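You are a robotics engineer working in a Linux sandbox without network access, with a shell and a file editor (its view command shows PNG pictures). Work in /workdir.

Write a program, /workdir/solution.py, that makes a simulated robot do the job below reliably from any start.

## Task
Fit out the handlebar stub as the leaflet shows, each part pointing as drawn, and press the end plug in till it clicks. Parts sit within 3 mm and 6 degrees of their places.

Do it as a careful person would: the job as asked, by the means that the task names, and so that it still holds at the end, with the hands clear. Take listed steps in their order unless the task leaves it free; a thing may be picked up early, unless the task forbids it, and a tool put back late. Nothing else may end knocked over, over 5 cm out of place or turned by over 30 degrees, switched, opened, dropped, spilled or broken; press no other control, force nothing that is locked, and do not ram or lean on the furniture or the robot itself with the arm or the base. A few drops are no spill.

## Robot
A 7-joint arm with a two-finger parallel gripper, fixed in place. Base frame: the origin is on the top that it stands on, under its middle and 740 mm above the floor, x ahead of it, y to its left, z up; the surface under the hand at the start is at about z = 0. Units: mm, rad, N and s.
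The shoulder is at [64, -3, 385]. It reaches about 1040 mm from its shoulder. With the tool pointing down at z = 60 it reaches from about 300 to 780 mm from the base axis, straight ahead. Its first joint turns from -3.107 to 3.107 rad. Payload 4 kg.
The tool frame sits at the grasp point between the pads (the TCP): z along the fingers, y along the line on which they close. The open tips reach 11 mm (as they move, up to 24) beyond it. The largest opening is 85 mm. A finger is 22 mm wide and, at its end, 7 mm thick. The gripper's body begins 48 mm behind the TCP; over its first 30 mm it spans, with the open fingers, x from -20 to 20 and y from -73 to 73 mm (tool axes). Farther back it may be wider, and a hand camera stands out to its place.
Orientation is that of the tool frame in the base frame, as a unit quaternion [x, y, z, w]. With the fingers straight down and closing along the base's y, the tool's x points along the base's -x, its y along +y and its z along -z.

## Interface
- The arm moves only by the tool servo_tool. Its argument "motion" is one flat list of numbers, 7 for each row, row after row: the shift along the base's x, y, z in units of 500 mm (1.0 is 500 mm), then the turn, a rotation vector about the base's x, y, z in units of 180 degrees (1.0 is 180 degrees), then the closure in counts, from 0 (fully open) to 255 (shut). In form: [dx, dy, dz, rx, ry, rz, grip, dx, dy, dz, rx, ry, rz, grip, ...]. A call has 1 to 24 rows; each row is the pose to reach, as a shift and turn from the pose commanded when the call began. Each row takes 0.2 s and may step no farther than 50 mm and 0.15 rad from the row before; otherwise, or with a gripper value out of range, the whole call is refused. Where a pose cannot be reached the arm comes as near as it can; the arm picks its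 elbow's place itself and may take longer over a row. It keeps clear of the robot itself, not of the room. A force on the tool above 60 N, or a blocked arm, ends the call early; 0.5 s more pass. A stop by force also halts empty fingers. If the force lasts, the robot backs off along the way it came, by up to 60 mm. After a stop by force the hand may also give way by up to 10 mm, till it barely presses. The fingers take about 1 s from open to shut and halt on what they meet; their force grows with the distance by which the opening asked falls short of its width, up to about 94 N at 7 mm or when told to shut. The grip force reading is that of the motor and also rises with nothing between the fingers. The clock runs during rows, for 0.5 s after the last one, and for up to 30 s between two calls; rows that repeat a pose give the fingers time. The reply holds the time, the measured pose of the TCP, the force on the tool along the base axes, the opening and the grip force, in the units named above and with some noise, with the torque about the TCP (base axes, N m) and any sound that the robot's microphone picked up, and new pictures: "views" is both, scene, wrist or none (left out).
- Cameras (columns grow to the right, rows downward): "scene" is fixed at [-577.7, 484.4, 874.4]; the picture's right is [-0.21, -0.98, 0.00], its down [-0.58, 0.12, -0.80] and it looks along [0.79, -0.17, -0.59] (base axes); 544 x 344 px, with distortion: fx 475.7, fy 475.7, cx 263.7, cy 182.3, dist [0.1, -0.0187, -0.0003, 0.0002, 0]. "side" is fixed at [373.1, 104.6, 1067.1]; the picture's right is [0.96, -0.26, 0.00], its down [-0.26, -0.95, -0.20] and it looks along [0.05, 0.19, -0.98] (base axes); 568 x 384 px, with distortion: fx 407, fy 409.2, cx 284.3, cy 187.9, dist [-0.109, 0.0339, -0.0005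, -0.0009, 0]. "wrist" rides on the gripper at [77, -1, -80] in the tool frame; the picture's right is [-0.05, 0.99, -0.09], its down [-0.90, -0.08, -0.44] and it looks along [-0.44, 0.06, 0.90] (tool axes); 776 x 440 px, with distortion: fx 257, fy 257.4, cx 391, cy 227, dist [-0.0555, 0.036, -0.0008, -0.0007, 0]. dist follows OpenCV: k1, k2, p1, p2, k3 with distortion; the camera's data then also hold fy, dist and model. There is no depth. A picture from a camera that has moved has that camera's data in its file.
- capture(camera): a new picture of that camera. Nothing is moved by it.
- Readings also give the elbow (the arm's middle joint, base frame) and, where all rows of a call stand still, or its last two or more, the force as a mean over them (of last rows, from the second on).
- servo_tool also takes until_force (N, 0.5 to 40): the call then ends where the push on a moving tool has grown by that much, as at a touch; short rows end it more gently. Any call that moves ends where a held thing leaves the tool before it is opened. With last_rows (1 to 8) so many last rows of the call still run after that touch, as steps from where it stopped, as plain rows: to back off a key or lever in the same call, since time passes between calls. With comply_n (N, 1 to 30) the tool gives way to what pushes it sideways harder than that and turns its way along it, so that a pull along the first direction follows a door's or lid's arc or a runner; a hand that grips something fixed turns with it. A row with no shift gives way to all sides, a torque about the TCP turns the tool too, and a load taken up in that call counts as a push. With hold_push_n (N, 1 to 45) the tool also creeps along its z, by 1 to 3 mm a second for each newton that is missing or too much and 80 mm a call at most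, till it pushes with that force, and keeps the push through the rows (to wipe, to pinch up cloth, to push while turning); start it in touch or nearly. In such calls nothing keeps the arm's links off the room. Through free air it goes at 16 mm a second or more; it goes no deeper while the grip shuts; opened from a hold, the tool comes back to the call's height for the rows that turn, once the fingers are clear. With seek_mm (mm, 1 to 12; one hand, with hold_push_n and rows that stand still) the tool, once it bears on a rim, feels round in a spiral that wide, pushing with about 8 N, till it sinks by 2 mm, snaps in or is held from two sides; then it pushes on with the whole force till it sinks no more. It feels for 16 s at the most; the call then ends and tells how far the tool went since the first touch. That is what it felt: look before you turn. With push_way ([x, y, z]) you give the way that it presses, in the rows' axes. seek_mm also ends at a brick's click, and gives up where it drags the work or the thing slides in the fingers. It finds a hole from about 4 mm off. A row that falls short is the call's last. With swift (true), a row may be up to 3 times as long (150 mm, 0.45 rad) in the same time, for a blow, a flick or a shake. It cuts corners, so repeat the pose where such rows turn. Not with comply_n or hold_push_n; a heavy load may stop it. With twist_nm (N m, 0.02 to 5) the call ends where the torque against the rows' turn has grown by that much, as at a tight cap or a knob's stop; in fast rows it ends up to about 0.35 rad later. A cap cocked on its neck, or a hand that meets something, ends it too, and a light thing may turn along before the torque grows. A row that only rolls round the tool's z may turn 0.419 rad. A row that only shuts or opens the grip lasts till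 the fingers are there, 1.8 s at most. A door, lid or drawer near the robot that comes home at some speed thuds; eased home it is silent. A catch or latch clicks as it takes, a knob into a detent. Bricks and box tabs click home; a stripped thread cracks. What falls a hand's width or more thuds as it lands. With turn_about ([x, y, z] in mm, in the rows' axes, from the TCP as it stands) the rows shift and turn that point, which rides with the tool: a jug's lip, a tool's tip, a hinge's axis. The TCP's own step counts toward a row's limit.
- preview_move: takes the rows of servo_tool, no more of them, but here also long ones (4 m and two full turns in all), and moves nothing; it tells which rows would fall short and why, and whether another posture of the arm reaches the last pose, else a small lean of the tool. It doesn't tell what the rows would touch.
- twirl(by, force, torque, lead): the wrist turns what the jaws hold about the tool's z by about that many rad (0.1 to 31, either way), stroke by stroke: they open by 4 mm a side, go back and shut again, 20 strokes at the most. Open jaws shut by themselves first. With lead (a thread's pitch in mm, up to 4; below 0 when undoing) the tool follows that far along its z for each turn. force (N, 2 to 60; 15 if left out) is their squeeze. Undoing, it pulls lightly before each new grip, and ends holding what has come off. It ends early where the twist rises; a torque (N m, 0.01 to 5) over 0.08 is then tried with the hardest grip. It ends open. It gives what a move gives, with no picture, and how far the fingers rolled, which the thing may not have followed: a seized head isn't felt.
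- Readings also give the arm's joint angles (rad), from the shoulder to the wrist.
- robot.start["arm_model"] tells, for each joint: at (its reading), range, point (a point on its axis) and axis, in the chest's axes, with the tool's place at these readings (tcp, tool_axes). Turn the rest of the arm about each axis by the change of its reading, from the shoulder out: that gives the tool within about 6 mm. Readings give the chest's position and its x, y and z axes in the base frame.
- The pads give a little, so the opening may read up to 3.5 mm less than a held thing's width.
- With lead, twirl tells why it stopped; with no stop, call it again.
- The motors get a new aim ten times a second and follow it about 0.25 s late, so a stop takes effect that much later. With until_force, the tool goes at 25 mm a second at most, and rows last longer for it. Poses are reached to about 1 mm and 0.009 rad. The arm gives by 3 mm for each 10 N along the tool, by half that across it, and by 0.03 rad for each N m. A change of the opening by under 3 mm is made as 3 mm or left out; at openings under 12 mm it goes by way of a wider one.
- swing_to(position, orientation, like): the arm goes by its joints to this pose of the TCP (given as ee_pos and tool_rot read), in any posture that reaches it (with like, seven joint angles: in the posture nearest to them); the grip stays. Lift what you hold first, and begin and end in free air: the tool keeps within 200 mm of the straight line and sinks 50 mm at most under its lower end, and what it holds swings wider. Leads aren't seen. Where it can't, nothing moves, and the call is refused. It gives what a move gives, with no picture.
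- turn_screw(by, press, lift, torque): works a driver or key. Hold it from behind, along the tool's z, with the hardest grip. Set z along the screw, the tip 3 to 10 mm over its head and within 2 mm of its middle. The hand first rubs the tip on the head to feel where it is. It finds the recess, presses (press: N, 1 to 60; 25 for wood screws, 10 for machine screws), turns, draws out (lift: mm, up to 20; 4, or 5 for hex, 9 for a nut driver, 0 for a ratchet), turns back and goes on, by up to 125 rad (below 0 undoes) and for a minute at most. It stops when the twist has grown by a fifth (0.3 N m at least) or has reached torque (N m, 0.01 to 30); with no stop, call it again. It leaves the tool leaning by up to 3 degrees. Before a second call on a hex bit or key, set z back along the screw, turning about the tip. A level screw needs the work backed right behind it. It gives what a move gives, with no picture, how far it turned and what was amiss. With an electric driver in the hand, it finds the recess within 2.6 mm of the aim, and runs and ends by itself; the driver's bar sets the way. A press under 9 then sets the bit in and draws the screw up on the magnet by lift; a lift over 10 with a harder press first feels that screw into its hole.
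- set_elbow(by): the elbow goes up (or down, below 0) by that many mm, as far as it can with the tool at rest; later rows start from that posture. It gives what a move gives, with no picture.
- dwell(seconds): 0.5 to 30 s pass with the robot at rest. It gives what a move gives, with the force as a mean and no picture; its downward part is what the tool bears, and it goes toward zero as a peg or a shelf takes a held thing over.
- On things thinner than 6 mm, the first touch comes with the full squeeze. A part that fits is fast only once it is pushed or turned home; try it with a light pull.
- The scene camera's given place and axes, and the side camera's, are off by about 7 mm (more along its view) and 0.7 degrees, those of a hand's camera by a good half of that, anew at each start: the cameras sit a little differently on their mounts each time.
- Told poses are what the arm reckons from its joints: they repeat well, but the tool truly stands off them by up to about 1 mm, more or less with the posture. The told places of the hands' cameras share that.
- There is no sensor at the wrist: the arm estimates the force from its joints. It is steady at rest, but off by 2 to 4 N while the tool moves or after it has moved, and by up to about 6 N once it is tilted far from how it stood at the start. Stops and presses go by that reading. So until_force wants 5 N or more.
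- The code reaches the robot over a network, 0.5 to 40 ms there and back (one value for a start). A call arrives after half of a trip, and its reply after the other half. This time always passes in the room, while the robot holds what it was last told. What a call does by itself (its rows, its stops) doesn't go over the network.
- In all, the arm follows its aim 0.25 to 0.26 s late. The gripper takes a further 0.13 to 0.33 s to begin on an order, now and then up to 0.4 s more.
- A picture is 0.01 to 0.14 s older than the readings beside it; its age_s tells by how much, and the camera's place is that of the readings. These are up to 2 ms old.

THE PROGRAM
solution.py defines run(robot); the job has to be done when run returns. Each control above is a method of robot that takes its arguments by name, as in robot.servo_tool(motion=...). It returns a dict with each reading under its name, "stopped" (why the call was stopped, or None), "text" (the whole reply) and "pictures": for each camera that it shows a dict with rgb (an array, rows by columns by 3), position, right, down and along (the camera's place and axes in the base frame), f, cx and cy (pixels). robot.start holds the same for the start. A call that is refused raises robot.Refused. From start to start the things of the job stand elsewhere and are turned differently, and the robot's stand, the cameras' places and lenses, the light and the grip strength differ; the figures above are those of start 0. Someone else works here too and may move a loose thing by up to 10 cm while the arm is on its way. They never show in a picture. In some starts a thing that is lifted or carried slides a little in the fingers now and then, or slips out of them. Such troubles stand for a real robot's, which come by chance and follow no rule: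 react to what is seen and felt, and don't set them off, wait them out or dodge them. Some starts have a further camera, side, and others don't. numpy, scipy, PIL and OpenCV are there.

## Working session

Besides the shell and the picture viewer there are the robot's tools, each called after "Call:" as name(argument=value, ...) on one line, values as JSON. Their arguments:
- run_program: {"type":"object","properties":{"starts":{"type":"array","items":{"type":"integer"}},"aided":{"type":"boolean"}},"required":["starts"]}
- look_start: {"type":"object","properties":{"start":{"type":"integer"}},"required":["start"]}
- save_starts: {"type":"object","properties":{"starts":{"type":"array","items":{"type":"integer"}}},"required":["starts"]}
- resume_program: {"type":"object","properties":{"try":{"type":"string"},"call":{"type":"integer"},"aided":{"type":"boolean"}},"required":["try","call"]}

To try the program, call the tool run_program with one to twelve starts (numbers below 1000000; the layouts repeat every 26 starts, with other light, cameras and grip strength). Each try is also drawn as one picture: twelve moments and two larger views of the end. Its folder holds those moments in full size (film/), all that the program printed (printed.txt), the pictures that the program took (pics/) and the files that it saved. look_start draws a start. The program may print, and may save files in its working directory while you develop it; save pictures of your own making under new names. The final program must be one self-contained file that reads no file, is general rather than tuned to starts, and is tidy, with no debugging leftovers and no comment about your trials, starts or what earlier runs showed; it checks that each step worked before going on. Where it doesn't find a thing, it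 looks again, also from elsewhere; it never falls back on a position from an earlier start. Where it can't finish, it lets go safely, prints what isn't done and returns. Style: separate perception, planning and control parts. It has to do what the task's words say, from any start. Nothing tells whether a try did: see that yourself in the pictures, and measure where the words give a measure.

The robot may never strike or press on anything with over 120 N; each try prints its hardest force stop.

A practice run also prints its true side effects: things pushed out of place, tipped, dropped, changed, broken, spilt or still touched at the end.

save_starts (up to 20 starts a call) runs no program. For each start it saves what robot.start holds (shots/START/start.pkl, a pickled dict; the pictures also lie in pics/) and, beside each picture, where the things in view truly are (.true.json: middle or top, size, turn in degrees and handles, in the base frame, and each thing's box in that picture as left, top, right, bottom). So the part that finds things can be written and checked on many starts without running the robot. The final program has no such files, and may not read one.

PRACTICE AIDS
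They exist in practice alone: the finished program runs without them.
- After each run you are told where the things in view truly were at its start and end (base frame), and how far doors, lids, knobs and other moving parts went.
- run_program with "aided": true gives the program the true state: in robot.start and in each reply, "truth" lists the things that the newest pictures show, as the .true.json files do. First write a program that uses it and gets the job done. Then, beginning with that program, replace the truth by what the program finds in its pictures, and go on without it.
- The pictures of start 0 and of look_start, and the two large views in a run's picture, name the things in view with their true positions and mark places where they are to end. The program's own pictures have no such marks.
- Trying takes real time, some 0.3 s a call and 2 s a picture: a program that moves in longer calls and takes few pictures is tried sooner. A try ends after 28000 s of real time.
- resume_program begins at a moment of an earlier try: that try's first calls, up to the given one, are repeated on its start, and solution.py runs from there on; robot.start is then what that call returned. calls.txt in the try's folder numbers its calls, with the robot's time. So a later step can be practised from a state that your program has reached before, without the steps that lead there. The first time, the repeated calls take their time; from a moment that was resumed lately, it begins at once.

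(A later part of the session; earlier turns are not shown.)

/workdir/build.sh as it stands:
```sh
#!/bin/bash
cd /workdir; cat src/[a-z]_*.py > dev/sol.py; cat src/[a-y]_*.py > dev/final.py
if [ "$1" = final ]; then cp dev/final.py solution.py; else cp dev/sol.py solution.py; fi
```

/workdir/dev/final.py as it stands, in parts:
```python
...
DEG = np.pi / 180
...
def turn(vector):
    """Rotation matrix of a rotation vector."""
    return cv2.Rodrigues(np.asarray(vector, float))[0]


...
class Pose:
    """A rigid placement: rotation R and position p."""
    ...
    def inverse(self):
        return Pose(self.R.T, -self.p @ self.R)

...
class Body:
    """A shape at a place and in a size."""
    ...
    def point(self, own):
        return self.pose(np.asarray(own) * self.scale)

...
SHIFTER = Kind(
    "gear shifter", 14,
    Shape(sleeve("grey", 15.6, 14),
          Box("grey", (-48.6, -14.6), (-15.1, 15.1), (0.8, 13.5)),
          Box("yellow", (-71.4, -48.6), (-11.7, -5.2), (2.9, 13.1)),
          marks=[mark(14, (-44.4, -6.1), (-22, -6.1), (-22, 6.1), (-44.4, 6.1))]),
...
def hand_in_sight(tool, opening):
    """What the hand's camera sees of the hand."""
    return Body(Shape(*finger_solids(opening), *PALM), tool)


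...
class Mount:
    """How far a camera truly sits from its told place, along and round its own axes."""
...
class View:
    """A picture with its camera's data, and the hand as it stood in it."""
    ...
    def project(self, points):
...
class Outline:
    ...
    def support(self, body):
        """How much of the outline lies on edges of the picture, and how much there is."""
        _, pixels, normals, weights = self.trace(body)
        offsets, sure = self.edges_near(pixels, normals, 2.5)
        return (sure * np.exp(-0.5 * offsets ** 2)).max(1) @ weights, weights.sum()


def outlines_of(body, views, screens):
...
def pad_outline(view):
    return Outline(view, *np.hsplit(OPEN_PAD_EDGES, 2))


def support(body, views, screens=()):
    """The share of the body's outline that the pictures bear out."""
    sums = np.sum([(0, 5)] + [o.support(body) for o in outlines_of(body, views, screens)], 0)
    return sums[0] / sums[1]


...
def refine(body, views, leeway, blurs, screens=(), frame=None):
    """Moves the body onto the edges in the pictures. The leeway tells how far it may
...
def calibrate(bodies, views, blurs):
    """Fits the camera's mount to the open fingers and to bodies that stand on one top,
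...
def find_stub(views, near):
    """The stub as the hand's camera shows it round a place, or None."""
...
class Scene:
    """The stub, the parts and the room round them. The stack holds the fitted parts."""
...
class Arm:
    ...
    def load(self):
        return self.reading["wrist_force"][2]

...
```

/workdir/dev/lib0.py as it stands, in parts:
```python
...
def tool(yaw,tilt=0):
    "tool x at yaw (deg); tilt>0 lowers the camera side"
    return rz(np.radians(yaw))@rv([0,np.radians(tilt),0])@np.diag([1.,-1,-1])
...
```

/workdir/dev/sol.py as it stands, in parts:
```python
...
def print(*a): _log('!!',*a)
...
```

```bash
cd /workdir; f=runs/113_start174/log.txt; n=$(grep -n "didn't go onto" $f | head -1 | cut -d: -f1); grep "^PLAN gear" $f | cut -c1-260; sed -n "$((n-26)),$((n+22))p" $f | cut -c1-190
```

```text
PLAN gear shifter stub [((-42, 0, 7), 20, 180, 0) open 48 n2 c2.09 at [454.0, 154.0, -9.0] tilt 0] [((-42, 0, 7), 20, 180, 0) open 39 n2 c0.20 at [459.0, 248.0, 12.0] tilt 0] 3.6s
PLAN gear shifter DRAG [((-30, 0, 7), 0, 0, 0) open 48 n2 c0.00 at [357.0, 148.0, -9.0] tilt 0] [((-30, 0, 7), 0, 0, 0) open 48 n2 c0.00 at [537.0, 126.0, -9.0] tilt 0] 9.7s
PLAN gear shifter stub [((-34, 0, 7), 35, 180, 0) open 48 n2 c0.70 at [537.0, 126.0, -9.0] tilt 0] [((-34, 0, 7), 35, 180, 0) open 39 n2 c0.68 at [459.0, 248.0, 12.0] tilt 0] 3.3s
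PLAN gear shifter stub [((-34, 0, 7), 35, 180, 0) open 48 n2 c0.70 at [543.0, 129.0, -9.0] tilt 0] [((-34, 0, 7), 35, 180, 0) open 39 n2 c0.68 at [459.0, 248.0, 12.0] tilt 0] 3.3s
PLAN gear shifter stub [((-34, 0, 7), 35, 180, 0) open 48 n2 c0.70 at [537.0, 126.0, -9.0] tilt 0] [((-34, 0, 7), 35, 180, 0) open 39 n2 c0.68 at [459.0, 248.0, 12.0] tilt 0] 3.5s
PLAN gear shifter SHIFT [[-1.0, 0.0, -1.0] w30 lean 25 open 48 n2 c4.61 at [351.0, 277.0, 4.0] tilt 179] [[-1.0, 0.0, -1.0] w30 lean -85 open 48 n2 c1.45 at [369.0, 281.0, 54.0] tilt 70] 28.6s
PLAN gear shifter DRAG [((-34, 0, 7), 0, 180, 0) open 48 n2 c0.00 at [637.0, 235.0, -9.0] tilt 0] [((-34, 0, 7), 0, 180, 0) open 48 n2 c0.20 at [676.0, 239.0, -9.0] tilt 0] 8.7s
PLAN gear shifter stub [((-34, 0, 7), 25, 180, 0) open 48 n2 c0.50 at [676.0, 239.0, -9.0] tilt 0] [((-34, 0, 7), 25, 180, 0) open 39 n2 c0.20 at [459.0, 248.0, 12.0] tilt 0] 2.0s
      #88 237s servo 1r [0.0, 0.0, 0.0] -> [515.8, 89.0, 58.2] F [-2.0, -0.0, 1.0] w 48.0 0.0 PIC    
    follow top gear shifter  d [-0.7, 0.3, 0.5] rot [0.0, -0.0, -0.1] sup 0.30>0.49   | err [-0.1, -2.8, 1.0] yaw 0.7 tilt 0/0
      #89 240s servo 10r [-0.7, 0.3, -39.5] 10 -> [515.0, 89.2, 18.3] F [-1.0, -1.0, 2.0] w 48.0 0.1     
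      #90 241s servo 1r [0.0, 0.0, 0.0] -> [515.0, 89.2, 18.3] F [-1.0, -1.0, 2.0] w 48.0 0.1 PIC    
    follow top gear shifter  d [-0.2, -0.0, 0.0] rot [0.0, -0.0, -0.2] sup 0.42>0.48   | err [-0.4, -2.8, 1.0] yaw 0.5 tilt 0/0
      #91 243s servo 3r [0.0, 0.0, 0.0] -> [514.9, 89.2, 18.3] F [-1.0, -1.0, 2.0] w 31.3 59.0     
    route None 0.0s
      #92 248s servo 18r [0.1, -0.3, 266.9] -> [515.2, 89.0, 284.7] F [-2.0, -1.0, -1.0] w 31.3 58.8     
      #93 252s swing  -> [411.1, 113.1, 331.4] F [-2.0, 0.0, -2.0] w 31.3 58.4     
      #94 256s swing  -> [411.0, 129.9, 330.5] F [-1.0, -1.0, -1.0] w 31.3 58.4     
      #95 260s swing  -> [420.1, 246.3, 284.4] F [-1.0, -2.0, -0.0] w 31.3 59.1     
      #96 262s servo 5r [0.0, 0.0, -48.0] -> [419.7, 246.9, 236.3] F [-0.0, -1.0, 0.0] w 31.3 58.5     
      #97 262s servo 1r [0.0, 0.0, 0.0] -> [420.1, 247.0, 236.8] F [-0.0, -1.0, 0.0] w 31.3 58.7 PIC    
    follow hand gear shifter  d [0.1, -0.0, 0.1] rot [-0.0, 0.1, -0.0] sup 0.50>0.51   | err [-4.6, 0.7, -0.6] yaw -0.1 tilt 0/0
    tube [0.03, 0.27, 0.02]
      #98 264s servo 2r [-0.1, 0.3, -16.9] -> [419.5, 247.3, 219.9] F [-2.0, -0.0, 0.0] w 31.3 58.1     
      #99 265s servo 1r [0.0, 0.0, 0.0] -> [419.9, 247.1, 219.7] F [-2.0, -0.0, 0.0] w 31.3 58.6 PIC    
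    follow hand gear shifter  d [0.1, 0.0, 0.1] rot [-0.0, 0.1, -0.0] sup 0.51>0.52   | err [-4.9, 0.9, -0.8] yaw -0.0 tilt 0/0
    tube [0.0, 0.0, 0.0]
      #100 266s servo 1r [-0.0, -0.3, -1.0] -> [419.7, 247.1, 218.5] F [-1.0, -0.0, -1.0] w 31.3 58.4     
    rim 214.6 end [419.8, 246.5, 38.8]
      #101 268s servo 15r [0.0, 0.0, -11.5] 9 -> [419.7, 247.0, 216.8] F [-1.0, -0.0, -0.0] w 31.3 58.4   touch  
      #102 271s servo 16r [0.1, -0.5, -9.7] 9 -> [420.2, 246.5, 216.8] F [-0.0, 0.0, 1.0] w 31.3 58.2   touch  
      #103 288s servo 3r [0.0, 0.0, 0.0] 9 4 -> [420.0, 247.0, 216.5] F [-1.0, -2.0, 9.0] w 31.3 59.0     [-0.7, -0.4, -0.1]
      #104 289s servo 1r [0.0, 0.0, 0.0] -> [420.0, 247.0, 216.5] F [-1.0, -2.0, 9.0] w 31.3 58.6 PIC    
    follow hand gear shifter  d [-0.1, 0.1, -0.1] rot [-0.0, 0.1, 0.0] sup 0.48>0.51   | err [-4.4, 0.1, -0.4] yaw -0.4 tilt 0/1
!! Step 1, gear shifter: it didn't go onto the tube.
      #105 291s servo 5r [0.0, 0.0, 68.1] -> [418.1, 248.0, 280.8] F [0.0, 1.0, -2.0] w 31.3 58.7     
      #106 292s servo 1r [1.9, -1.0, 3.8] -> [420.1, 247.1, 284.0] F [-1.0, -1.0, -1.0] w 31.3 58.6     
      #107 292s swing  -> [420.1, 247.0, 283.9] F [-1.0, -1.0, -1.0] w 31.3 58.2     
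      #108 294s servo 5r [0.0, 0.0, -48.0] -> [419.9, 246.0, 236.5] F [-2.0, -0.0, 0.0] w 31.3 58.8     
      #109 294s servo 1r [0.0, 0.0, 0.0] -> [419.9, 246.1, 236.3] F [-2.0, -0.0, 0.0] w 31.3 58.6 PIC    
    follow hand gear shifter  d [-0.0, 0.1, -0.0] rot [-0.0, 0.1, 0.0] sup 0.50>0.51   | err [-4.7, 1.2, 0.2] yaw 0.2 tilt 0/0
    tube [-0.0, 0.39, 0.01]
      #110 296s servo 2r [-0.0, 0.3, -17.0] -> [419.0, 246.6, 218.9] F [0.0, 0.0, -1.0] w 31.3 58.2     
      #111 297s servo 1r [0.0, 0.0, 0.0] -> [419.2, 246.7, 219.1] F [0.0, 1.0, -0.0] w 31.3 58.4 PIC    
    follow hand gear shifter  d [-0.0, -0.1, -0.0] rot [-0.0, 0.1, -0.0] sup 0.52>0.53   | err [-4.4, 0.7, -0.1] yaw 0.3 tilt 0/0
    tube [0.0, 0.0, 0.0]
      #112 298s servo 1r [-0.0, -0.3, -1.1] -> [419.7, 246.0, 218.1] F [-0.0, 1.0, 0.0] w 31.3 58.6     
    rim 214.3 end [419.7, 246.5, 43.6]
      #113 301s servo 15r [0.0, 0.0, -11.5] 9 -> [420.3, 246.6, 216.6] F [-1.0, -0.0, 1.0] w 31.3 58.5   touch  
      #114 303s servo 14r [-0.6, -0.1, -9.8] 9 -> [419.6, 246.1, 216.7] F [-0.0, -1.0, 2.0] w 31.3 58.7   touch  
      #115 320s servo 3r [0.0, 0.0, 0.0] 9 4 -> [419.5, 246.6, 216.6] F [-0.0, -1.0, 10.0] w 31.3 58.5     [-0.8, 0.2, -0.1]
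      #116 321s servo 1r [0.0, 0.0, 0.0] -> [419.5, 246.6, 216.5] F [-0.0, -1.0, 11.0] w 31.3 58.7 PIC    
    follow hand gear shifter  d [-0.0, 0.1, -0.0] rot [-0.0, 0.0, 0.0] sup 0.52>0.53   | err [-4.9, 0.7, -0.2] yaw 0.3 tilt 0/1
!! Step 1, gear shifter: it didn't go onto the tube.
      #117 323s servo 5r [0.0, 0.0, 67.7] -> [418.1, 246.6, 279.5] F [-2.0, 0.0, -2.0] w 31.3 58.4     
      #118 324s servo 1r [1.4, 0.0, 4.8] -> [420.2, 246.7, 285.0] F [-3.0, -0.0, -2.0] w 31.3 57.8     
      #119 324s swing  -> [419.9, 246.5, 284.6] F [-2.0, -0.0, -2.0] w 31.3 58.3     
```

```bash
cd /workdir; f=runs/113_start174/log.txt; grep -E "follow (top|hand|lying) gear|^PLAN gear|locate gear|^!! Step 1" $f | sed -E 's/^(PLAN [a-zA-Z ]*).*/\1/; s/gear shifter//' | cut -c1-150 | awk '/follow hand/{h++; if(h>2) next} /^PLAN/{h=0} !/go onto/{print}'; echo; grep -E "follow (top|hand) gear" runs/113_start184/log.txt | tail -n 7 | cut -c1-150; sed -n '/^class Play/,/^class Scene/p' solution.py; sed -n '/^class Outline/,/^def camera_effect/p' solution.py
```

```text
    locate  [454.5, 154.3, -9.1] yaw 25.1 up [-0.0, -0.0, 1.0] 0.56 2.3s  | err [3.1, 0.2, 0.6] yaw 0.1 tilt 0/0
PLAN  stub 
    follow top   d [-0.7, -0.7, -0.0] rot [0.0, -0.0, 0.0] sup 0.56>0.58   | err [2.2, -0.5, 0.4] yaw 0.0 tilt 0/0
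    follow top   d [-0.2, 0.0, 0.2] rot [0.0, -0.0, -0.2] sup 0.56>0.58   | err [2.0, -0.4, 0.5] yaw -0.2 tilt 0/0
    follow top  LOST d [0.0, 0.0, 0.0] rot [0.0, 0.0, 0.0] sup 0.01>0.01   | err [100.0, 2.6, 0.5] yaw 6.8 tilt 0/0
!! Step 1, : things aren't where they were.
    locate  [356.5, 147.6, -9.3] yaw 18.4 up [0.0, 0.0, 1.0] 0.5 1.2s  | err [1.4, 0.0, 0.4] yaw 0.4 tilt 0/0
PLAN  DRAG 
    follow top   d [-0.2, -0.3, -0.0] rot [-0.0, 0.0, -0.1] sup 0.67>0.67   | err [1.2, -0.2, 0.4] yaw 0.3 tilt 0/0
    follow top   d [-0.5, 0.2, -0.0] rot [-0.0, 0.0, -0.1] sup 0.60>0.66   | err [0.7, 0.0, 0.4] yaw 0.2 tilt 0/0
    follow top   d [0.0, 0.0, 0.2] rot [-0.0, 0.0, -0.0] sup 0.63>0.63   | err [0.7, 0.1, 0.6] yaw 0.1 tilt 0/0
    follow top   d [0.3, 0.2, 0.8] rot [-0.0, 0.0, -0.0] sup 0.49>0.55   | err [0.9, 0.3, 1.4] yaw 0.1 tilt 0/0
PLAN  stub 
    follow top   d [-0.7, -3.1, -0.0] rot [0.0, -0.0, -0.4] sup 0.43>0.61   | err [1.5, -3.0, 0.4] yaw 0.6 tilt 0/0
    follow top   d [-1.0, -0.0, 0.1] rot [0.0, -0.0, 0.1] sup 0.35>0.54   | err [0.6, -3.1, 0.4] yaw 0.8 tilt 0/0
    follow top   d [-0.7, 0.3, 0.5] rot [0.0, -0.0, -0.1] sup 0.30>0.49   | err [-0.1, -2.8, 1.0] yaw 0.7 tilt 0/0
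    follow top   d [-0.2, -0.0, 0.0] rot [0.0, -0.0, -0.2] sup 0.42>0.48   | err [-0.4, -2.8, 1.0] yaw 0.5 tilt 0/0
    follow hand   d [0.1, -0.0, 0.1] rot [-0.0, 0.1, -0.0] sup 0.50>0.51   | err [-4.6, 0.7, -0.6] yaw -0.1 tilt 0/0
    follow hand   d [0.1, 0.0, 0.1] rot [-0.0, 0.1, -0.0] sup 0.51>0.52   | err [-4.9, 0.9, -0.8] yaw -0.0 tilt 0/0
    locate  [543.3, 129.4, -9.3] yaw 60.6 up [0.0, -0.0, 1.0] 0.57 1.0s  | err [4.1, -0.6, 0.4] yaw 0.6 tilt 0/0
PLAN  stub 
    follow top   d [-2.7, -2.4, -0.0] rot [0.0, -0.0, -0.1] sup 0.34>0.62   | err [1.4, -3.0, 0.4] yaw 0.5 tilt 0/0
    follow top   d [-0.9, 0.1, 0.1] rot [0.0, -0.0, -0.0] sup 0.34>0.54   | err [0.5, -2.9, 0.5] yaw 0.5 tilt 0/0
    follow top   d [-0.9, 0.2, 0.2] rot [0.0, -0.0, -0.2] sup 0.30>0.52   | err [-0.5, -2.6, 0.7] yaw 0.3 tilt 0/0
    follow top   d [-0.3, 0.0, 0.1] rot [0.0, -0.0, -0.0] sup 0.43>0.48   | err [-0.8, -2.6, 0.8] yaw 0.3 tilt 0/0
    follow hand   d [3.7, -0.0, 2.5] rot [0.0, 4.4, -0.2] sup 0.27>0.52   | err [-5.8, 1.2, 0.5] yaw 0.2 tilt 5/4
!! Step 1, : it slid in the fingers.
    follow hand   d [-0.1, 0.1, -0.0] rot [0.0, -0.0, 0.1] sup 0.49>0.50   | err [-5.9, 0.5, 0.1] yaw 1.1 tilt 0/1
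PLAN  stub 
    follow top   d [2.8, -0.1, 0.1] rot [0.0, -0.0, 0.4] sup 0.22>0.61   | err [1.3, -3.2, 0.5] yaw 0.4 tilt 0/0
    follow top   d [-0.9, 0.3, 0.1] rot [0.0, -0.0, -0.1] sup 0.31>0.55   | err [0.3, -2.8, 0.6] yaw 0.3 tilt 0/0
    follow top   d [-0.7, 0.2, 0.3] rot [0.0, -0.0, -0.2] sup 0.33>0.54   | err [-0.5, -2.6, 0.9] yaw 0.0 tilt 0/0
    follow top   d [-0.3, 0.0, 0.2] rot [0.0, -0.0, -0.1] sup 0.37>0.44   | err [-0.8, -2.5, 1.1] yaw -0.1 tilt 0/0
    follow hand   d [-0.0, 0.1, 0.0] rot [0.0, 0.1, 0.0] sup 0.48>0.49   | err [-5.0, 0.8, -0.4] yaw 0.7 tilt 0/0
    follow hand   d [0.0, -0.0, 0.0] rot [-0.0, 0.1, -0.0] sup 0.52>0.53   | err [-4.7, 1.1, -0.6] yaw 0.1 tilt 0/0
!! Step 1, : it slipped out of the fingers.
    locate  [351.2, 277.2, 4.1] yaw -110.9 up [-0.0, 0.01, -1.0] 0.59 1.2s  | err [0.1, -2.2, 0.4] yaw 0.1 tilt 179/180
PLAN  SHIFT 
    follow lying   d [-0.4, -2.1, -0.2] rot [0.4, -0.3, -0.1] sup 0.44>0.64   | err [-0.2, -4.3, 0.1] yaw -0.0 tilt 179/180
    follow lying   d [-0.0, 0.7, 0.5] rot [-0.4, -0.3, 0.1] sup 0.40>0.57   | err [-0.2, -3.6, 0.7] yaw 0.0 tilt 180/180
    follow lying   d [-0.5, 0.0, 1.2] rot [-0.7, -0.8, 0.1] sup 0.33>0.56   | err [-0.7, -3.7, 1.9] yaw 0.1 tilt 179/180
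    follow lying   d [-0.4, -0.5, 0.7] rot [-0.1, -0.4, -0.1] sup 0.33>0.38   | err [-1.0, -4.2, 2.7] yaw 0.0 tilt 179/180
    follow hand   d [-2.6, 0.0, -1.1] rot [0.1, 3.5, -0.6] sup 0.21>0.44   | err [-2.0, -1.2, 0.5] yaw -0.9 tilt 67/66
!! Step 1, : a swing didn't reach its end.
!! Step 1, : a swing didn't reach its end.
    follow hand   d [0.0, 0.0, 0.0] rot [0.0, 0.0, 0.0] sup 0.30>0.31   | err [-6.5, 0.2, 0.4] yaw -1.2 tilt 65/64
    locate  [636.9, 234.9, -9.3] yaw -132.8 up [-0.0, -0.0, 1.0] 0.59 0.9s  | err [-4.2, 1.3, 0.4] yaw 0.2 tilt 0/0
PLAN  DRAG 
    follow top   d [-0.6, 0.3, 0.0] rot [-0.0, 0.0, -0.3] sup 0.58>0.61   | err [-4.7, 1.5, 0.4] yaw -0.1 tilt 0/0
    follow top   d [-0.1, 0.4, 0.1] rot [-0.0, 0.0, 0.0] sup 0.60>0.63   | err [-4.8, 1.9, 0.5] yaw -0.1 tilt 0/0
    follow top   d [-0.2, 0.2, 0.4] rot [-0.0, 0.0, -0.3] sup 0.56>0.59   | err [-4.8, 1.9, 0.9] yaw -0.4 tilt 0/0
    follow top   d [0.3, 0.4, 0.6] rot [-0.0, 0.0, -0.0] sup 0.49>0.51   | err [-4.5, 2.3, 1.5] yaw -0.4 tilt 0/0
PLAN  stub 
    follow top   d [1.1, -1.0, 0.1] rot [-0.0, -0.0, 0.1] sup 0.50>0.59   | err [-0.8, -1.6, 0.5] yaw 0.1 tilt 0/0
    follow top   d [-0.5, 0.1, 0.2] rot [-0.0, -0.0, -0.1] sup 0.53>0.55   | err [-1.2, -1.5, 0.6] yaw 0.0 tilt 0/0
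    follow top   d [-0.1, 0.3, 0.2] rot [-0.0, -0.0, 0.1] sup 0.54>0.55   | err [-1.3, -1.1, 0.9] yaw 0.1 tilt 0/0
    follow top   d [-0.1, 0.2, 0.3] rot [-0.0, -0.0, -0.0] sup 0.49>0.49   | err [-1.4, -0.9, 1.1] yaw 0.1 tilt 0/0
    follow hand   d [0.1, -0.1, 0.1] rot [0.0, 0.1, 0.0] sup 0.47>0.49   | err [-1.6, 1.8, 0.6] yaw 0.0 tilt 0/0
    follow hand   d [-0.0, 0.1, -0.0] rot [0.0, 0.0, 0.1] sup 0.47>0.49   | err [-2.3, 1.3, 0.3] yaw -0.0 tilt 0/0

    follow top gear shifter  d [-0.4, 0.8, -0.0] rot [-0.0, -0.0, 0.4] sup 0.47>0.63   | err [1.4, 4.4, -0.4] yaw 0.6 tilt 0/0
    follow top gear shifter  d [0.1, -0.1, -0.2] rot [0.0, -0.0, -0.1] sup 0.58>0.59   | err [1.5, 4.3, -0.6] yaw 0.5 tilt 0/0
    follow top gear shifter  d [-0.0, -0.0, 0.0] rot [-0.0, -0.0, 0.0] sup 0.46>0.46   | err [1.5, 4.3, -0.6] yaw 0.5 tilt 0/0
    follow hand gear shifter  d [0.6, 0.2, -2.5] rot [-4.6, 3.4, -3.1] sup 0.27>0.57   | err [1.6, -0.7, 1.2] yaw 2.6 tilt 3/4
    follow hand gear shifter  d [-0.0, -0.0, -0.0] rot [0.0, 0.0, -0.0] sup 0.55>0.55   | err [1.2, -1.6, 1.2] yaw 3.0 tilt 0/1
    follow hand gear shifter  d [0.0, -0.0, 0.0] rot [0.0, 0.1, -0.0] sup 0.54>0.55   | err [1.7, -1.5, 1.1] yaw 3.0 tilt 0/1
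    follow hand gear shifter  d [-0.0, 0.0, -0.0] rot [0.0, 0.0, -0.0] sup 0.57>0.57   | err [1.8, -0.8, 0.5] yaw 2.9 tilt 0/2
class Play:
    """How far a part may be off along and round three axes, as a rule and after a jolt,
    the blurs with which it is fitted as a rule, and the least support that bears a fit out."""

    usual: tuple
    jolt: tuple
    blurs: tuple = (3, 2, 1.2, 0.8)
    least: float = 0.27


STANDING = Play((1.5, 1.5, 0.3, 0, 0, 2 * DEG), (10, 10, 0, 0, 0, 0.2))
LYING = Play((1.5, 1.5, 0.4, DEG, DEG, 2 * DEG), (10, 10, 0, 0, 0, 0.2))
IN_HAND = Play((0.1,) * 3 + (0.1 * DEG,) * 3, (7, 0, 7, 0.15, 0.15, 0.15), (1.2, 0.8))
PUSHED = replace(IN_HAND, jolt=(0, 0, 7, 0.05, 0.15, 0))
SQUASHED = replace(IN_HAND, jolt=(0, 0, 10, 0.05, 0.15, 0), least=0.4)
BY_BORE = Play((0.05, 0.5, 0.05) + (1.5 * DEG,) * 3, IN_HAND.jolt, least=0.4)
ON_STUB = Play((0.2, 0.2, 0.15, 0.3 * DEG, 0.3 * DEG, 6 * DEG), (0, 0, 12, 0, 0, 0.25),
               (3, 3, 2, 2, 1.2, 0.8))


class Scene:
class Outline:
    """The edges of a body that one view shows, to be matched with the picture."""

    view: View
    points: np.ndarray
    directions: np.ndarray

    def trace(self, body):
        """The edge points in the room and the picture, their normals and weights."""
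        world = body.point(self.points)
        pixels = self.view.project(world)
        along = self.view.project(body.point(self.points + 0.1 * self.directions)) - pixels
        weights = np.minimum(np.linalg.norm(along, axis=1) * 10, 1)
        return world, pixels, unit(along)[:, ::-1] * (1, -1), weights

    def edges_near(self, pixels, normals, reach):
        """Offsets along the normals, and how surely the picture has an edge at each."""
        steps = np.arange(-np.ceil(reach) - 1, np.ceil(reach) + 1.1, 0.5)
        line = pixels[:, None] + steps[:, None] * normals[:, None]
        aside = normals[:, None, ::-1] * (1, -1)
        left, middle, right = (sample(self.view.tone, line + k * aside) for k in (-1, 0, 1))
        mean = (left + middle + right) / 3
        across = np.linalg.norm(mean[:, 2:] - mean[:, :-2], axis=2)
        along = np.linalg.norm(right - left, axis=2)[:, 2:-2] / 2
        before, here, after = across[:, :-2], across[:, 1:-1], across[:, 2:]
        peak = (here > before) & (here >= after)
        fine = 0.25 * (after - before) / np.maximum(2 * here - before - after, 1e-9)
        floor = 1.8 * self.view.grain + 0.5 + 0.03 * mean[:, 2:-2].mean(2)
        sure = (here ** 2 / (here ** 2 + 2 * along ** 2 + floor ** 2)) ** 2
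        return steps[2:-2] + fine * peak, sure * peak

    def match(self, body, blur):
        """Points, their pull in px per mm of shift, the offsets found and weights."""
        world, pixels, normals, weights = self.trace(body)
        pull = np.stack([((self.view.project(world + 0.1 * e) - pixels) * normals).sum(1)
                         for e in (X, Y, Z)], 1) * 10
        offsets, sure = self.edges_near(pixels, normals, 2.5 * blur)
        votes = sure * np.exp(-0.5 * (offsets / blur) ** 2)
        total = votes.sum(1) + 1e-9
        return world, pull, (votes * offsets).sum(1) / total, weights * total / (total + 0.2)

    def support(self, body):
        """How much of the outline lies on edges of the picture, and how much there is."""
        _, pixels, normals, weights = self.trace(body)
        offsets, sure = self.edges_near(pixels, normals, 2.5)
        return (sure * np.exp(-0.5 * offsets ** 2)).max(1) @ weights, weights.sum()


def outlines_of(body, views, screens):
    found = []
    for view in views:
        pixel = np.linalg.norm(body.middle - view.pose.p) / view.focus[0]
        points, directions = body.shape.edges(body.own(view.pose.p), 1.5 if pixel < 0.9 else 2.5)
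        seen = view.shows(body.point(points), screens)
        if seen.sum() > 12:
            found.append(Outline(view, points[seen], directions[seen]))
    return found


def pad_outline(view):
    return Outline(view, *np.hsplit(OPEN_PAD_EDGES, 2))


def support(body, views, screens=()):
    """The share of the body's outline that the pictures bear out."""
    sums = np.sum([(0, 5)] + [o.support(body) for o in outlines_of(body, views, screens)], 0)
    return sums[0] / sums[1]


class LeastSquares:
    """Weighted equations for unknowns that are expected within a leeway of some values."""

    def __init__(self, leeway, expected):
        self.normal = np.diag(2 / np.maximum(leeway, 1e-6) ** 2)
        self.slope = self.normal @ expected

    def add(self, effect, offsets, weights, unknowns=np.arange(6)):
        self.normal[np.ix_(unknowns, unknowns)] += effect.T @ (effect * weights[:, None])
        self.slope[unknowns] += effect.T @ (offsets * weights)

    def solve(self):
        return np.linalg.solve(self.normal, self.slope)


def refine(body, views, leeway, blurs, screens=(), frame=None):
    """Moves the body onto the edges in the pictures. The leeway tells how far it may
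    be off along and round the axes of the frame, the blurs (px) how far edges attract."""
    frame = frame or Pose(p=body.middle)
    first, change = body.pose, np.zeros(6)
    for blur in blurs:
        outlines = outlines_of(body, views, screens)
        for _ in range(3):
            equations = LeastSquares(leeway, -change)
            for outline in outlines:
                world, pull, *found = outline.match(body, blur)
                twist = np.cross(world - frame(change[:3]), pull)
                equations.add(np.hstack([pull @ frame.R, twist @ frame.R]), *found)
            change += equations.solve()
            shift, spin = change.reshape(2, 3) @ frame.R.T
            body = body.at(first.turned(turn(spin), frame.p).shifted(shift))
    return body


def camera_effect(view, world, pull):
```

```bash
cd /workdir; sed -n '/^class Mount/,/^class Outline/p' solution.py; sed -n '/^def camera_effect/,/^def spot_stub_feet/p' solution.py; sed -n '/^def find_stub/,/^class Part/p' solution.py; sed -n '/^class Scene/,/def sits_well/p' solution.py; ls -la runs/113_start174 | head; cat dev/ed.py | head -5; ls dev/*.py | tr '\n' ' ' | sed 's/dev\///g; s/t[0-9]*\.py //g'
```

```text
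class Mount:
    """How far a camera truly sits from its told place, along and round its own axes."""

    def __init__(self):
        self.error = np.zeros(6)

    @property
    def pose(self):
        return Pose(turn(self.error[3:]), self.error[:3])


class View:
    """A picture with its camera's data, and the hand as it stood in it."""

    def __init__(self, picture, mount, hand=None):
        self.rgb = np.ascontiguousarray(picture["rgb"], np.uint8)
        axes = np.transpose([picture["right"], picture["down"], picture["along"]])
        self.told = Pose(Rotation.from_matrix(axes).as_matrix(), picture["position"])
        self.focus = np.array([picture["f"], picture.get("fy", picture["f"])])
        self.centre = np.array([picture["cx"], picture["cy"]])
        self.lens = np.array(picture.get("dist", np.zeros(5)), float)
        self.mount, self.hand = mount, hand

    @property
    def pose(self):
        return self.told @ self.mount.pose

    def project(self, points):
        q = self.pose.local(points)
        depth = np.maximum(q[..., 2], 1.0)
        x, y = q[..., 0] / depth, q[..., 1] / depth
        k1, k2, p1, p2, k3 = self.lens
        r = np.minimum(x * x + y * y, 8.0)
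        gain = np.maximum(1 + r * (k1 + r * (k2 + r * k3)), 0.7)
        skew = np.where(r < 8.0, 2 * (p1 * y + p2 * x), 0)
        bent = np.stack([x * (gain + skew) + p2 * r, y * (gain + skew) + p1 * r], -1)
        return bent * self.focus + self.centre

    def contains(self, pixels, margin=2):
        rows, columns = self.rgb.shape[:2]
        return ((pixels[..., 0] > margin) & (pixels[..., 0] < columns - 1 - margin)
                & (pixels[..., 1] > margin) & (pixels[..., 1] < rows - 1 - margin))

    def shows(self, points, screens=()):
        """Which points lie in the picture, hidden by neither the hand nor a screen."""
        seen = self.contains(self.project(points), 4)
        for screen in [self.hand, *screens]:
            seen[seen] = ~screen.hides(points[seen], self.pose.p)
        return seen

    def mask(self, bodies):
        """The pixels that the hand and the bodies cover."""
        covered = np.zeros(self.rgb.shape[:2], np.uint8)
        for body in [self.hand, *bodies]:
            for solid in body.shape.solids:
                corners = np.clip(self.project(body.point(solid.corners)), -9000, 9000)
                cv2.fillConvexPoly(covered, cv2.convexHull(np.int32(corners)), 1)
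        return cv2.dilate(covered, np.ones((5, 5)), borderValue=1) > 0

    @cached_property
    def tone(self):
        return cv2.GaussianBlur(self.rgb.astype(np.float32), (0, 0), 0.6)

    @cached_property
    def grain(self):
        """The usual change of tone from pixel to pixel where there is no edge."""
        return float(np.median(np.linalg.norm(np.diff(self.tone[::4], axis=1), axis=2)))


@dataclass
class Outline:
def camera_effect(view, world, pull):
    """How matched points move in the picture as the camera shifts and turns on its mount."""
    return np.hstack([-pull @ view.pose.R, np.cross(view.pose.p - world, pull) @ view.pose.R])


def calibrate(bodies, views, blurs):
    """Fits the camera's mount to the open fingers and to bodies that stand on one top,
    and with it the bodies' places and their common size."""
    mount, count = views[0].mount, 3 * len(bodies) + 8
    leeway = np.array([10, 10, 0.2] * len(bodies) + [10, 0.1, 4, 4, 5] + [0.3 * DEG] * 3)
    for blur in blurs:
        outlines = [outlines_of(b, views, [o for o in bodies if o is not b]) for b in bodies]
        for _ in range(3):
            equations = LeastSquares(leeway, np.r_[np.zeros(count - 6), -mount.error])
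            for view in views:
                world, pull, *found = pad_outline(view).match(view.hand, blur)
                equations.add(camera_effect(view, world, pull), *found, np.r_[-6:0])
            for i, body in enumerate(bodies):
                for outline in outlines[i]:
                    world, pull, *found = outline.match(body, blur)
                    lever = world - body.pose.p
                    effect = np.column_stack([
                        pull[:, :2], np.cross(lever, pull)[:, 2], pull[:, 2], (lever * pull).sum(1),
                        camera_effect(outline.view, world, pull)])
                    equations.add(effect, *found, np.r_[3 * i:3 * i + 3, -8:0])
            step = equations.solve()
            rise, growth = step[-8:-6]
            bodies = [Body(b.shape, Pose(turn(Z * yaw) @ b.pose.R, b.pose.p + (x, y, rise)),
                           b.scale * (1 + growth))
                      for b, (x, y, yaw) in zip(bodies, step[:-8].reshape(-1, 3))]
            mount.error += step[-6:]
    return bodies


def calibrate_on_fingers(views):
    """A first fit of the camera's mount, which may be far off in any direction."""
    mount, views, tries = views[0].mount, views[::1 + len(views) // 3], []
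    for shift in lattice((-11, -5.5, 0, 5.5, 11), (-11, -5.5, 0, 5.5, 11), (-15, 0, 15)).reshape(-1, 3):
        mount.error = np.append(shift, np.zeros(3))
        calibrate([], views, (9, 6, 4, 2.5, 1.5))
        tries.append((sum(pad_outline(v).support(v.hand)[0] for v in views), mount.error))
    mount.error = max(tries, key=lambda result: result[0])[1]


# =============================================================================
# Perception: finding things by their colours
# =============================================================================

ALL_YAWS = np.arange(0, 360, 15) * DEG


def spot_stub_feet(views):
def find_stub(views, near):
    """The stub as the hand's camera shows it round a place, or None."""
    calibrate_on_fingers(views)
    found = []
    for foot in [near, *spot_stub_feet(views)[:4]]:
        if np.linalg.norm(foot - near) < 350 and any(v.shows(foot[None])[0] for v in views):
            search = Search(STUB, 1.0, views, Palette(views, foot))
            for guess in search.guesses([foot], 0, [np.eye(3)], 2):
                stub = refine(guess, views, (10, 10, 5, 0, 0, 0.2), (5, 3, 2, 1.5))
                found.append((search.merit(stub), stub))
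    merit, stub = max(found, key=lambda result: result[0], default=(0, None))
    return stub if merit > 0.25 else None


@dataclass(eq=False)
class Part:
class Scene:
    """The stub, the parts and the room round them. The stack holds the fitted parts."""

    def __init__(self, stub, views):
        calibrate_on_fingers(views)
        self.palette = Palette(views, stub.pose.p)
        search = Search(STUB, 1.0, views[::2], self.palette)
        guesses = search.guesses([stub.middle], 0, [np.eye(3)], 1)
        self.stub, = calibrate(guesses or [stub], views, (5, 3, 2, 1.5, 1))
        self.relief = Relief(self.stub.pose.p)
        self.parts, self.stack = [Part(kind) for kind in LEAFLET_ORDER], []
        self.lost_at, self.clutter = [], np.zeros_like(self.relief.nearby)
        self.find_missing(views)
        found = [p for p in self.loose if p.body.axis[2] > 0.999]
        self.stub, *bodies = calibrate([self.stub] + [p.body for p in found], views, (1.5, 1, 0.7))
        for part, body in zip(found, bodies):
            part.body = body

    @property
    def level(self):
        return self.stub.pose.p[2]

    @property
    def tube_top(self):
        return self.stub.point(TUBE_TOP * Z)

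    @property
    def missing(self):
        return [part for part in self.parts if part.body is None]

    @property
    def loose(self):
        return [part for part in self.parts if part.body and part not in self.stack]

    @property
    def due(self):
        """The parts that may go on next."""
        return [part for part in self.parts
                if part not in self.stack and part.kind is LEAFLET_ORDER[len(self.stack)]]

    def bodies(self, but=None):
        return [self.stub] + [p.body for p in self.parts if p.body and p is not but]

    def seat(self, part):
        """The part's body as the leaflet draws it."""
        step = (self.stack.index(part) if part in self.stack
                else LEAFLET_ORDER.index(part.kind, len(self.stack)))
        below = sum(kind.height for kind in LEAFLET_ORDER[:step])
        height = TUBE_TOP if part.kind is PLUG else COLLAR_TOP + below
        return Body(part.kind.shape, Pose(self.stub.pose.R, self.stub.point(height * Z)),
                    self.stub.scale)

    def overhung_by(self, part):
        """The loose parts that the hand could hardly get at once this one is fitted."""
        outline = self.seat(part).skin
        return [other for other in self.loose if other.kind is not part.kind
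                and np.hypot(*(outline - other.body.middle).T[:2]).min() < 30]

    def off_tube(self, body):
        """How far the tube's end is from the line of a part's bore."""
        return np.hypot(*body.pose.local(self.tube_top)[:2])

    def on_tube(self, part):
        return self.off_tube(part.body) < 6 and part.body.bottom < self.tube_top[2] - part.kind.lead

    def yaw_on_stub(self, body):
        return bearing(body.pose.R[:, 0] @ self.stub.pose.R)

    def is_down(self, part):
        """Whether a fitted part rests on the one below. A plug need only stand straight."""
        if part.kind is PLUG:
            return part.kind.tilt(part.body.axis) < 10 * DEG
        return part.body.pose.p[2] < self.seat(part).pose.p[2] + 4

    def sits_well(self, part, share):
total 117864
drwxr-xr-x   4 agent agent      4096 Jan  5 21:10 .
drwxr-xr-x 346 agent agent     12288 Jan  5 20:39 ..
-rw-r--r--   1 agent agent     21924 Jan  1  1970 calls.txt
drwxr-xr-x   2 agent agent      4096 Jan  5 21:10 film
-rw-r--r--   1 agent agent   1363940 Jan  1  1970 film.png
-rw-r--r--   1 agent agent    134525 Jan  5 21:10 log.txt
drwxr-xr-x   2 agent agent     20480 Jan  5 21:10 pics
-rw-r--r--   1 agent agent         0 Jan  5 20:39 printed.txt
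-rw-r--r--   1 agent agent 118986367 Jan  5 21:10 rec.pkl
def sub(f,a,b):
    f='/workdir/src/'+f.removesuffix('.py')+'.py'; s=open(f).read(); assert s.count(a)==1,(f,a,s.count(a)); open(f,'w').write(s.replace(a,b))
def between(f,a,b,new):
    f='/workdir/src/'+f.removesuffix('.py')+'.py'; s=open(f).read(); assert s.count(a)==1,(f,a,s.count(a)); i=s.index(a); j=s.index(b,i+1) if b else len(s); open(f,'w').write(s[:i]+new+s[j:])
d.py dims.py e1.py e2.py e3.py e4.py e5.py e6.py ed.py exp1.py falls.py final.py final_v1.py final_v2.py final_v3.py final_v4.py final_v5.py fp.py ga.py gl.py gs.py gleaf.py lib0.py m1.py m2.py map.py measure.py ov.py pics.py poses.py rp.py sc.py shots.py slips.py sm.py sol.py sol_old5.py u.py x_cycle.py x_deep.py x_drop.py x_ease.py x_grip.py x_grip10.py x_grip11.py x_grip2.py x_grip3.py x_grip4.py x_grip5.py x_grip6.py x_grip7.py x_grip8.py x_grip9.py x_inside.py x_inside2.py x_low.py x_plug.py x_probe.py x_rock.py x_turned.py x_wall.py x_wall2.py x_wall3.py x_wring.py 
```

```bash
cd /workdir/dev; cat > t120.py <<'EOF'
import sys, pickle, time
from final import *
import final as F
np.set_printoptions(precision=2, suppress=True, linewidth=150)
rec = pickle.load(open(f'../runs/{sys.argv[1]}/rec.pkl','rb'))
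N=int(sys.argv[2])
mount=Mount(); V=[]
n=0
for name,k,r in rec[1:]:
    if isinstance(r,str): continue
    n+=1
    if n>N: break
    if 'wrist' in r['pictures']:
        p=dict(r['pictures']['wrist']); p['rgb']=cv2.imdecode(p['rgb'],1)
        pose=Pose(Rotation.from_quat(r['tool_rot']).as_matrix(), r['ee_pos'])
        v=View(p,mount,hand_in_sight(pose,r['grip_width'])); v.n=n; v.open=r['grip_width']; v.tool=pose; V.append(v)
del rec
print([(v.n,round(v.open),round(v.tool.p[2])) for v in V])
S=V[2:11]
stub=find_stub(V[:2], np.array([*map(float,sys.argv[3:5]),0]))
sc=Scene(stub,S)
def show(t,bodies): print(t, mount.error[:3], mount.error[3:]/DEG, 'stub', bodies[0].pose.p, round(bodies[0].scale,4), 'pad', round(np.divide(*pad_outline(S[0]).support(S[0].hand)),2), 'sup', np.array([support(b,S,[o for o in bodies if o is not b]) for b in bodies]))
bodies=[sc.stub]+[p.body for p in sc.loose if p.kind is not SHIFTER]
show('survey',bodies)
print('cam in tool', (S[0].tool.inverse()@S[0].told).p, S[0].focus, S[0].rgb.shape)
pickle.dump((V,bodies,mount),open(f'/tmp/cal_{sys.argv[1]}.pkl','wb'))
class NoPad:
    def __init__(s,v): pass
    def match(s,*a): return np.zeros((1,3)),np.zeros((1,3)),np.zeros(1),np.zeros(1)
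po=F.pad_outline; e0=mount.error.copy()
F.pad_outline=NoPad
b=calibrate(bodies,S,(2,1.5,1,0.7,0.7)); show('no pads',b)
b=calibrate(b,V[2:],(3,2,1.5,1,0.7,0.7)); show('all, no pads',b)
EOF
../build.sh final >/dev/null; cp final_v5.py ../solution.py; (timeout 280 python t120.py 113_start174 92 459 248 > /tmp/c1.txt 2>&1 & timeout 280 python t120.py 113_start184 92 400 304 > /tmp/c2.txt 2>&1; wait); cat /tmp/c1.txt /tmp/c2.txt
```

```text
[(9, 85, 403), (12, 85, 403), (16, 85, 324), (18, 85, 280), (20, 85, 324), (22, 85, 324), (24, 85, 279), (26, 85, 324), (28, 85, 324), (30, 85, 279), (32, 85, 324), (36, 47, 218), (38, 47, 118), (40, 47, 58), (49, 85, 321), (52, 85, 320), (55, 85, 320), (58, 85, 321), (64, 47, 216), (66, 47, 115), (68, 47, 55), (70, 47, 15), (84, 48, 218), (86, 48, 117), (88, 48, 58), (90, 48, 18)]
survey [-0.64  2.02 -2.69] [-0.4  -0.06 -0.22] stub [458.68 247.95  -9.23] 0.9549 pad 0.69 sup [0.48 0.55 0.51 0.57 0.76 0.7  0.62 0.68]
cam in tool [ 76.33   4.7  -79.32] [204.4 204.9] (440, 776, 3)
no pads [-0.11  0.33 -1.43] [-0.5  -0.12 -0.18] stub [458.67 247.94 -11.96] 0.9569 pad 0.35 sup [0.49 0.55 0.51 0.57 0.76 0.7  0.62 0.68]
all, no pads [ 0.18 -2.77  3.1 ] [-0.72 -0.19 -0.19] stub [458.04 247.81 -15.31] 0.9585 pad 0.14 sup [0.47 0.51 0.49 0.55 0.73 0.68 0.55 0.63]
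[(3, 85, 403), (6, 85, 403), (9, 85, 343), (11, 85, 298), (13, 85, 343), (15, 85, 343), (17, 85, 298), (19, 85, 343), (21, 85, 343), (23, 85, 298), (25, 85, 343), (30, 50, 216), (32, 50, 116), (34, 50, 56), (36, 50, 16), (43, 32, 253), (48, 32, 304), (57, 85, 320), (60, 85, 320), (63, 85, 320), (66, 85, 321), (73, 50, 216), (75, 50, 116), (77, 50, 56), (79, 50, 16), (87, 85, 320), (90, 85, 320)]
survey [-5.3  -0.79 -0.3 ] [ 0.42 -0.02  0.07] stub [400.03 304.35  -9.59] 1.0432 pad 0.68 sup [0.58 0.63 0.61 0.74 0.86 0.79 0.72 0.68]
cam in tool [ 76.31   4.8  -82.18] [359.9 360. ] (440, 776, 3)
no pads [-5.64 -4.99  5.58] [0.33 0.   0.06] stub [400.06 304.35 -19.82] 1.0504 pad 0.07 sup [0.58 0.64 0.62 0.74 0.86 0.8  0.7  0.67]
all, no pads [-5.52 -0.76 -0.23] [0.41 0.01 0.1 ] stub [400.06 304.12  -9.03] 1.04 pad 0.66 sup [0.57 0.61 0.51 0.7  0.85 0.78 0.7  0.67]
```

```bash
cd /workdir/dev; cat > t121.py <<'EOF'
import sys, pickle
from final import *
np.set_printoptions(precision=2, suppress=True, linewidth=150)
rec = pickle.load(open('../runs/113_start174/rec.pkl','rb'))
V,bodies,mount=pickle.load(open('/tmp/cal_113_start174.pkl','rb'))
R=[r for _,_,r in rec[1:] if not isinstance(r,str)]
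print({k:v for k,v in R[98]['pictures']['wrist'].items() if k!='rgb'})
out=[]
keep={}
for n in (88,90,99,104):
    r=R[n-1]; p=dict(r['pictures']['wrist']); p['rgb']=cv2.imdecode(p['rgb'],1)
    pose=Pose(Rotation.from_quat(r['tool_rot']).as_matrix(), r['ee_pos'])
    v=View(p,mount,hand_in_sight(pose,r['grip_width']))
    t=[t for t in r['truth'] if 'shifter' in t['name']][0]; print(n,{k:t[k] for k in t if k in('centre','yaw','size','tilt')})
    s=bodies[0].scale; Rz=turn(Z*t['yaw']*DEG)
    b=Body(SHIFTER.shape,Pose(Rz,np.array(t['centre'])-Rz@np.array([-29,0,7])*s),s)
    b2=refine(b,[v],(5,5,0.3,0,0,0.05),(3,2,1.2,0.8),[bodies[0]])
    print('  true',b.pose.p,'fit',b2.pose.p,'along',(b2.pose.p-b.pose.p)@Rz,support(b,[v],[bodies[0]]),support(b2,[v],[bodies[0]]))
    c=v.project(b.point(np.array([-12,0,7]))).astype(int); K=5; w=62
    im=cv2.resize(v.rgb[c[1]-w:c[1]+w,c[0]-w:c[0]+w],None,fx=K,fy=K,interpolation=cv2.INTER_CUBIC); im=np.clip(im*1.8,0,255).astype(np.uint8)
    for bb,col in ((b,(0,255,0)),(b2,(255,0,0))):
        for o in outlines_of(bb,[v],[bodies[0]]):
            for q in (v.project(bb.point(o.points))-(c-w)+0.5)*K: cv2.circle(im,tuple(q.astype(int)),1,col,-1)
    out.append(im)
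cv2.imwrite('/tmp/o.png',np.vstack([np.hstack(out[:2]),np.hstack(out[2:])])[...,::-1])
EOF
python t121.py
```

```text
{'position': array([311.7, 248.1, 241. ]), 'right': array([-0.11,  0.99, -0.08]), 'down': array([0.5 , 0.12, 0.86]), 'along': array([ 0.86,  0.06, -0.51]), 'f': 204.4, 'cx': 392.7, 'cy': 216.9, 'fy': 204.9, 'dist': array([-0.03,  0.  ,  0.  , -0.  ,  0.  ]), 'model': 'radial', 'age_s': 0.075}
88 {'centre': [524.0, 101.0, -3.0], 'size': [85.0, 31.0, 14.0], 'yaw': 59.0, 'tilt': 0}
  true [538.26 124.74  -9.68] fit [534.44 124.3   -9.26] along [-2.34  3.06  0.43] 0.2060333218889639 0.5540343236630177
90 {'centre': [524.0, 101.0, -3.0], 'size': [85.0, 31.0, 14.0], 'yaw': 59.0, 'tilt': 0}
  true [538.26 124.74  -9.68] fit [534.26 124.11  -9.29] along [-2.6  3.1  0.4] 0.24285622399933993 0.5012056436007485
99 {'centre': [437.0, 247.0, 200.0], 'size': [85.0, 31.0, 14.0], 'yaw': 2.0, 'tilt': 0}
  true [464.67 247.97 193.32] fit [458.34 248.66 192.78] along [-6.3   0.91 -0.53] 0.1956456394695864 0.5027559927534992
104 {'centre': [437.0, 248.0, 197.0], 'size': [85.0, 31.0, 14.0], 'yaw': 3.0, 'tilt': 1}
  true [464.65 249.45 190.32] fit [458.67 249.14 190.18] along [-5.99  0.01 -0.13] 0.3197975767746218 0.5444856342622328
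```

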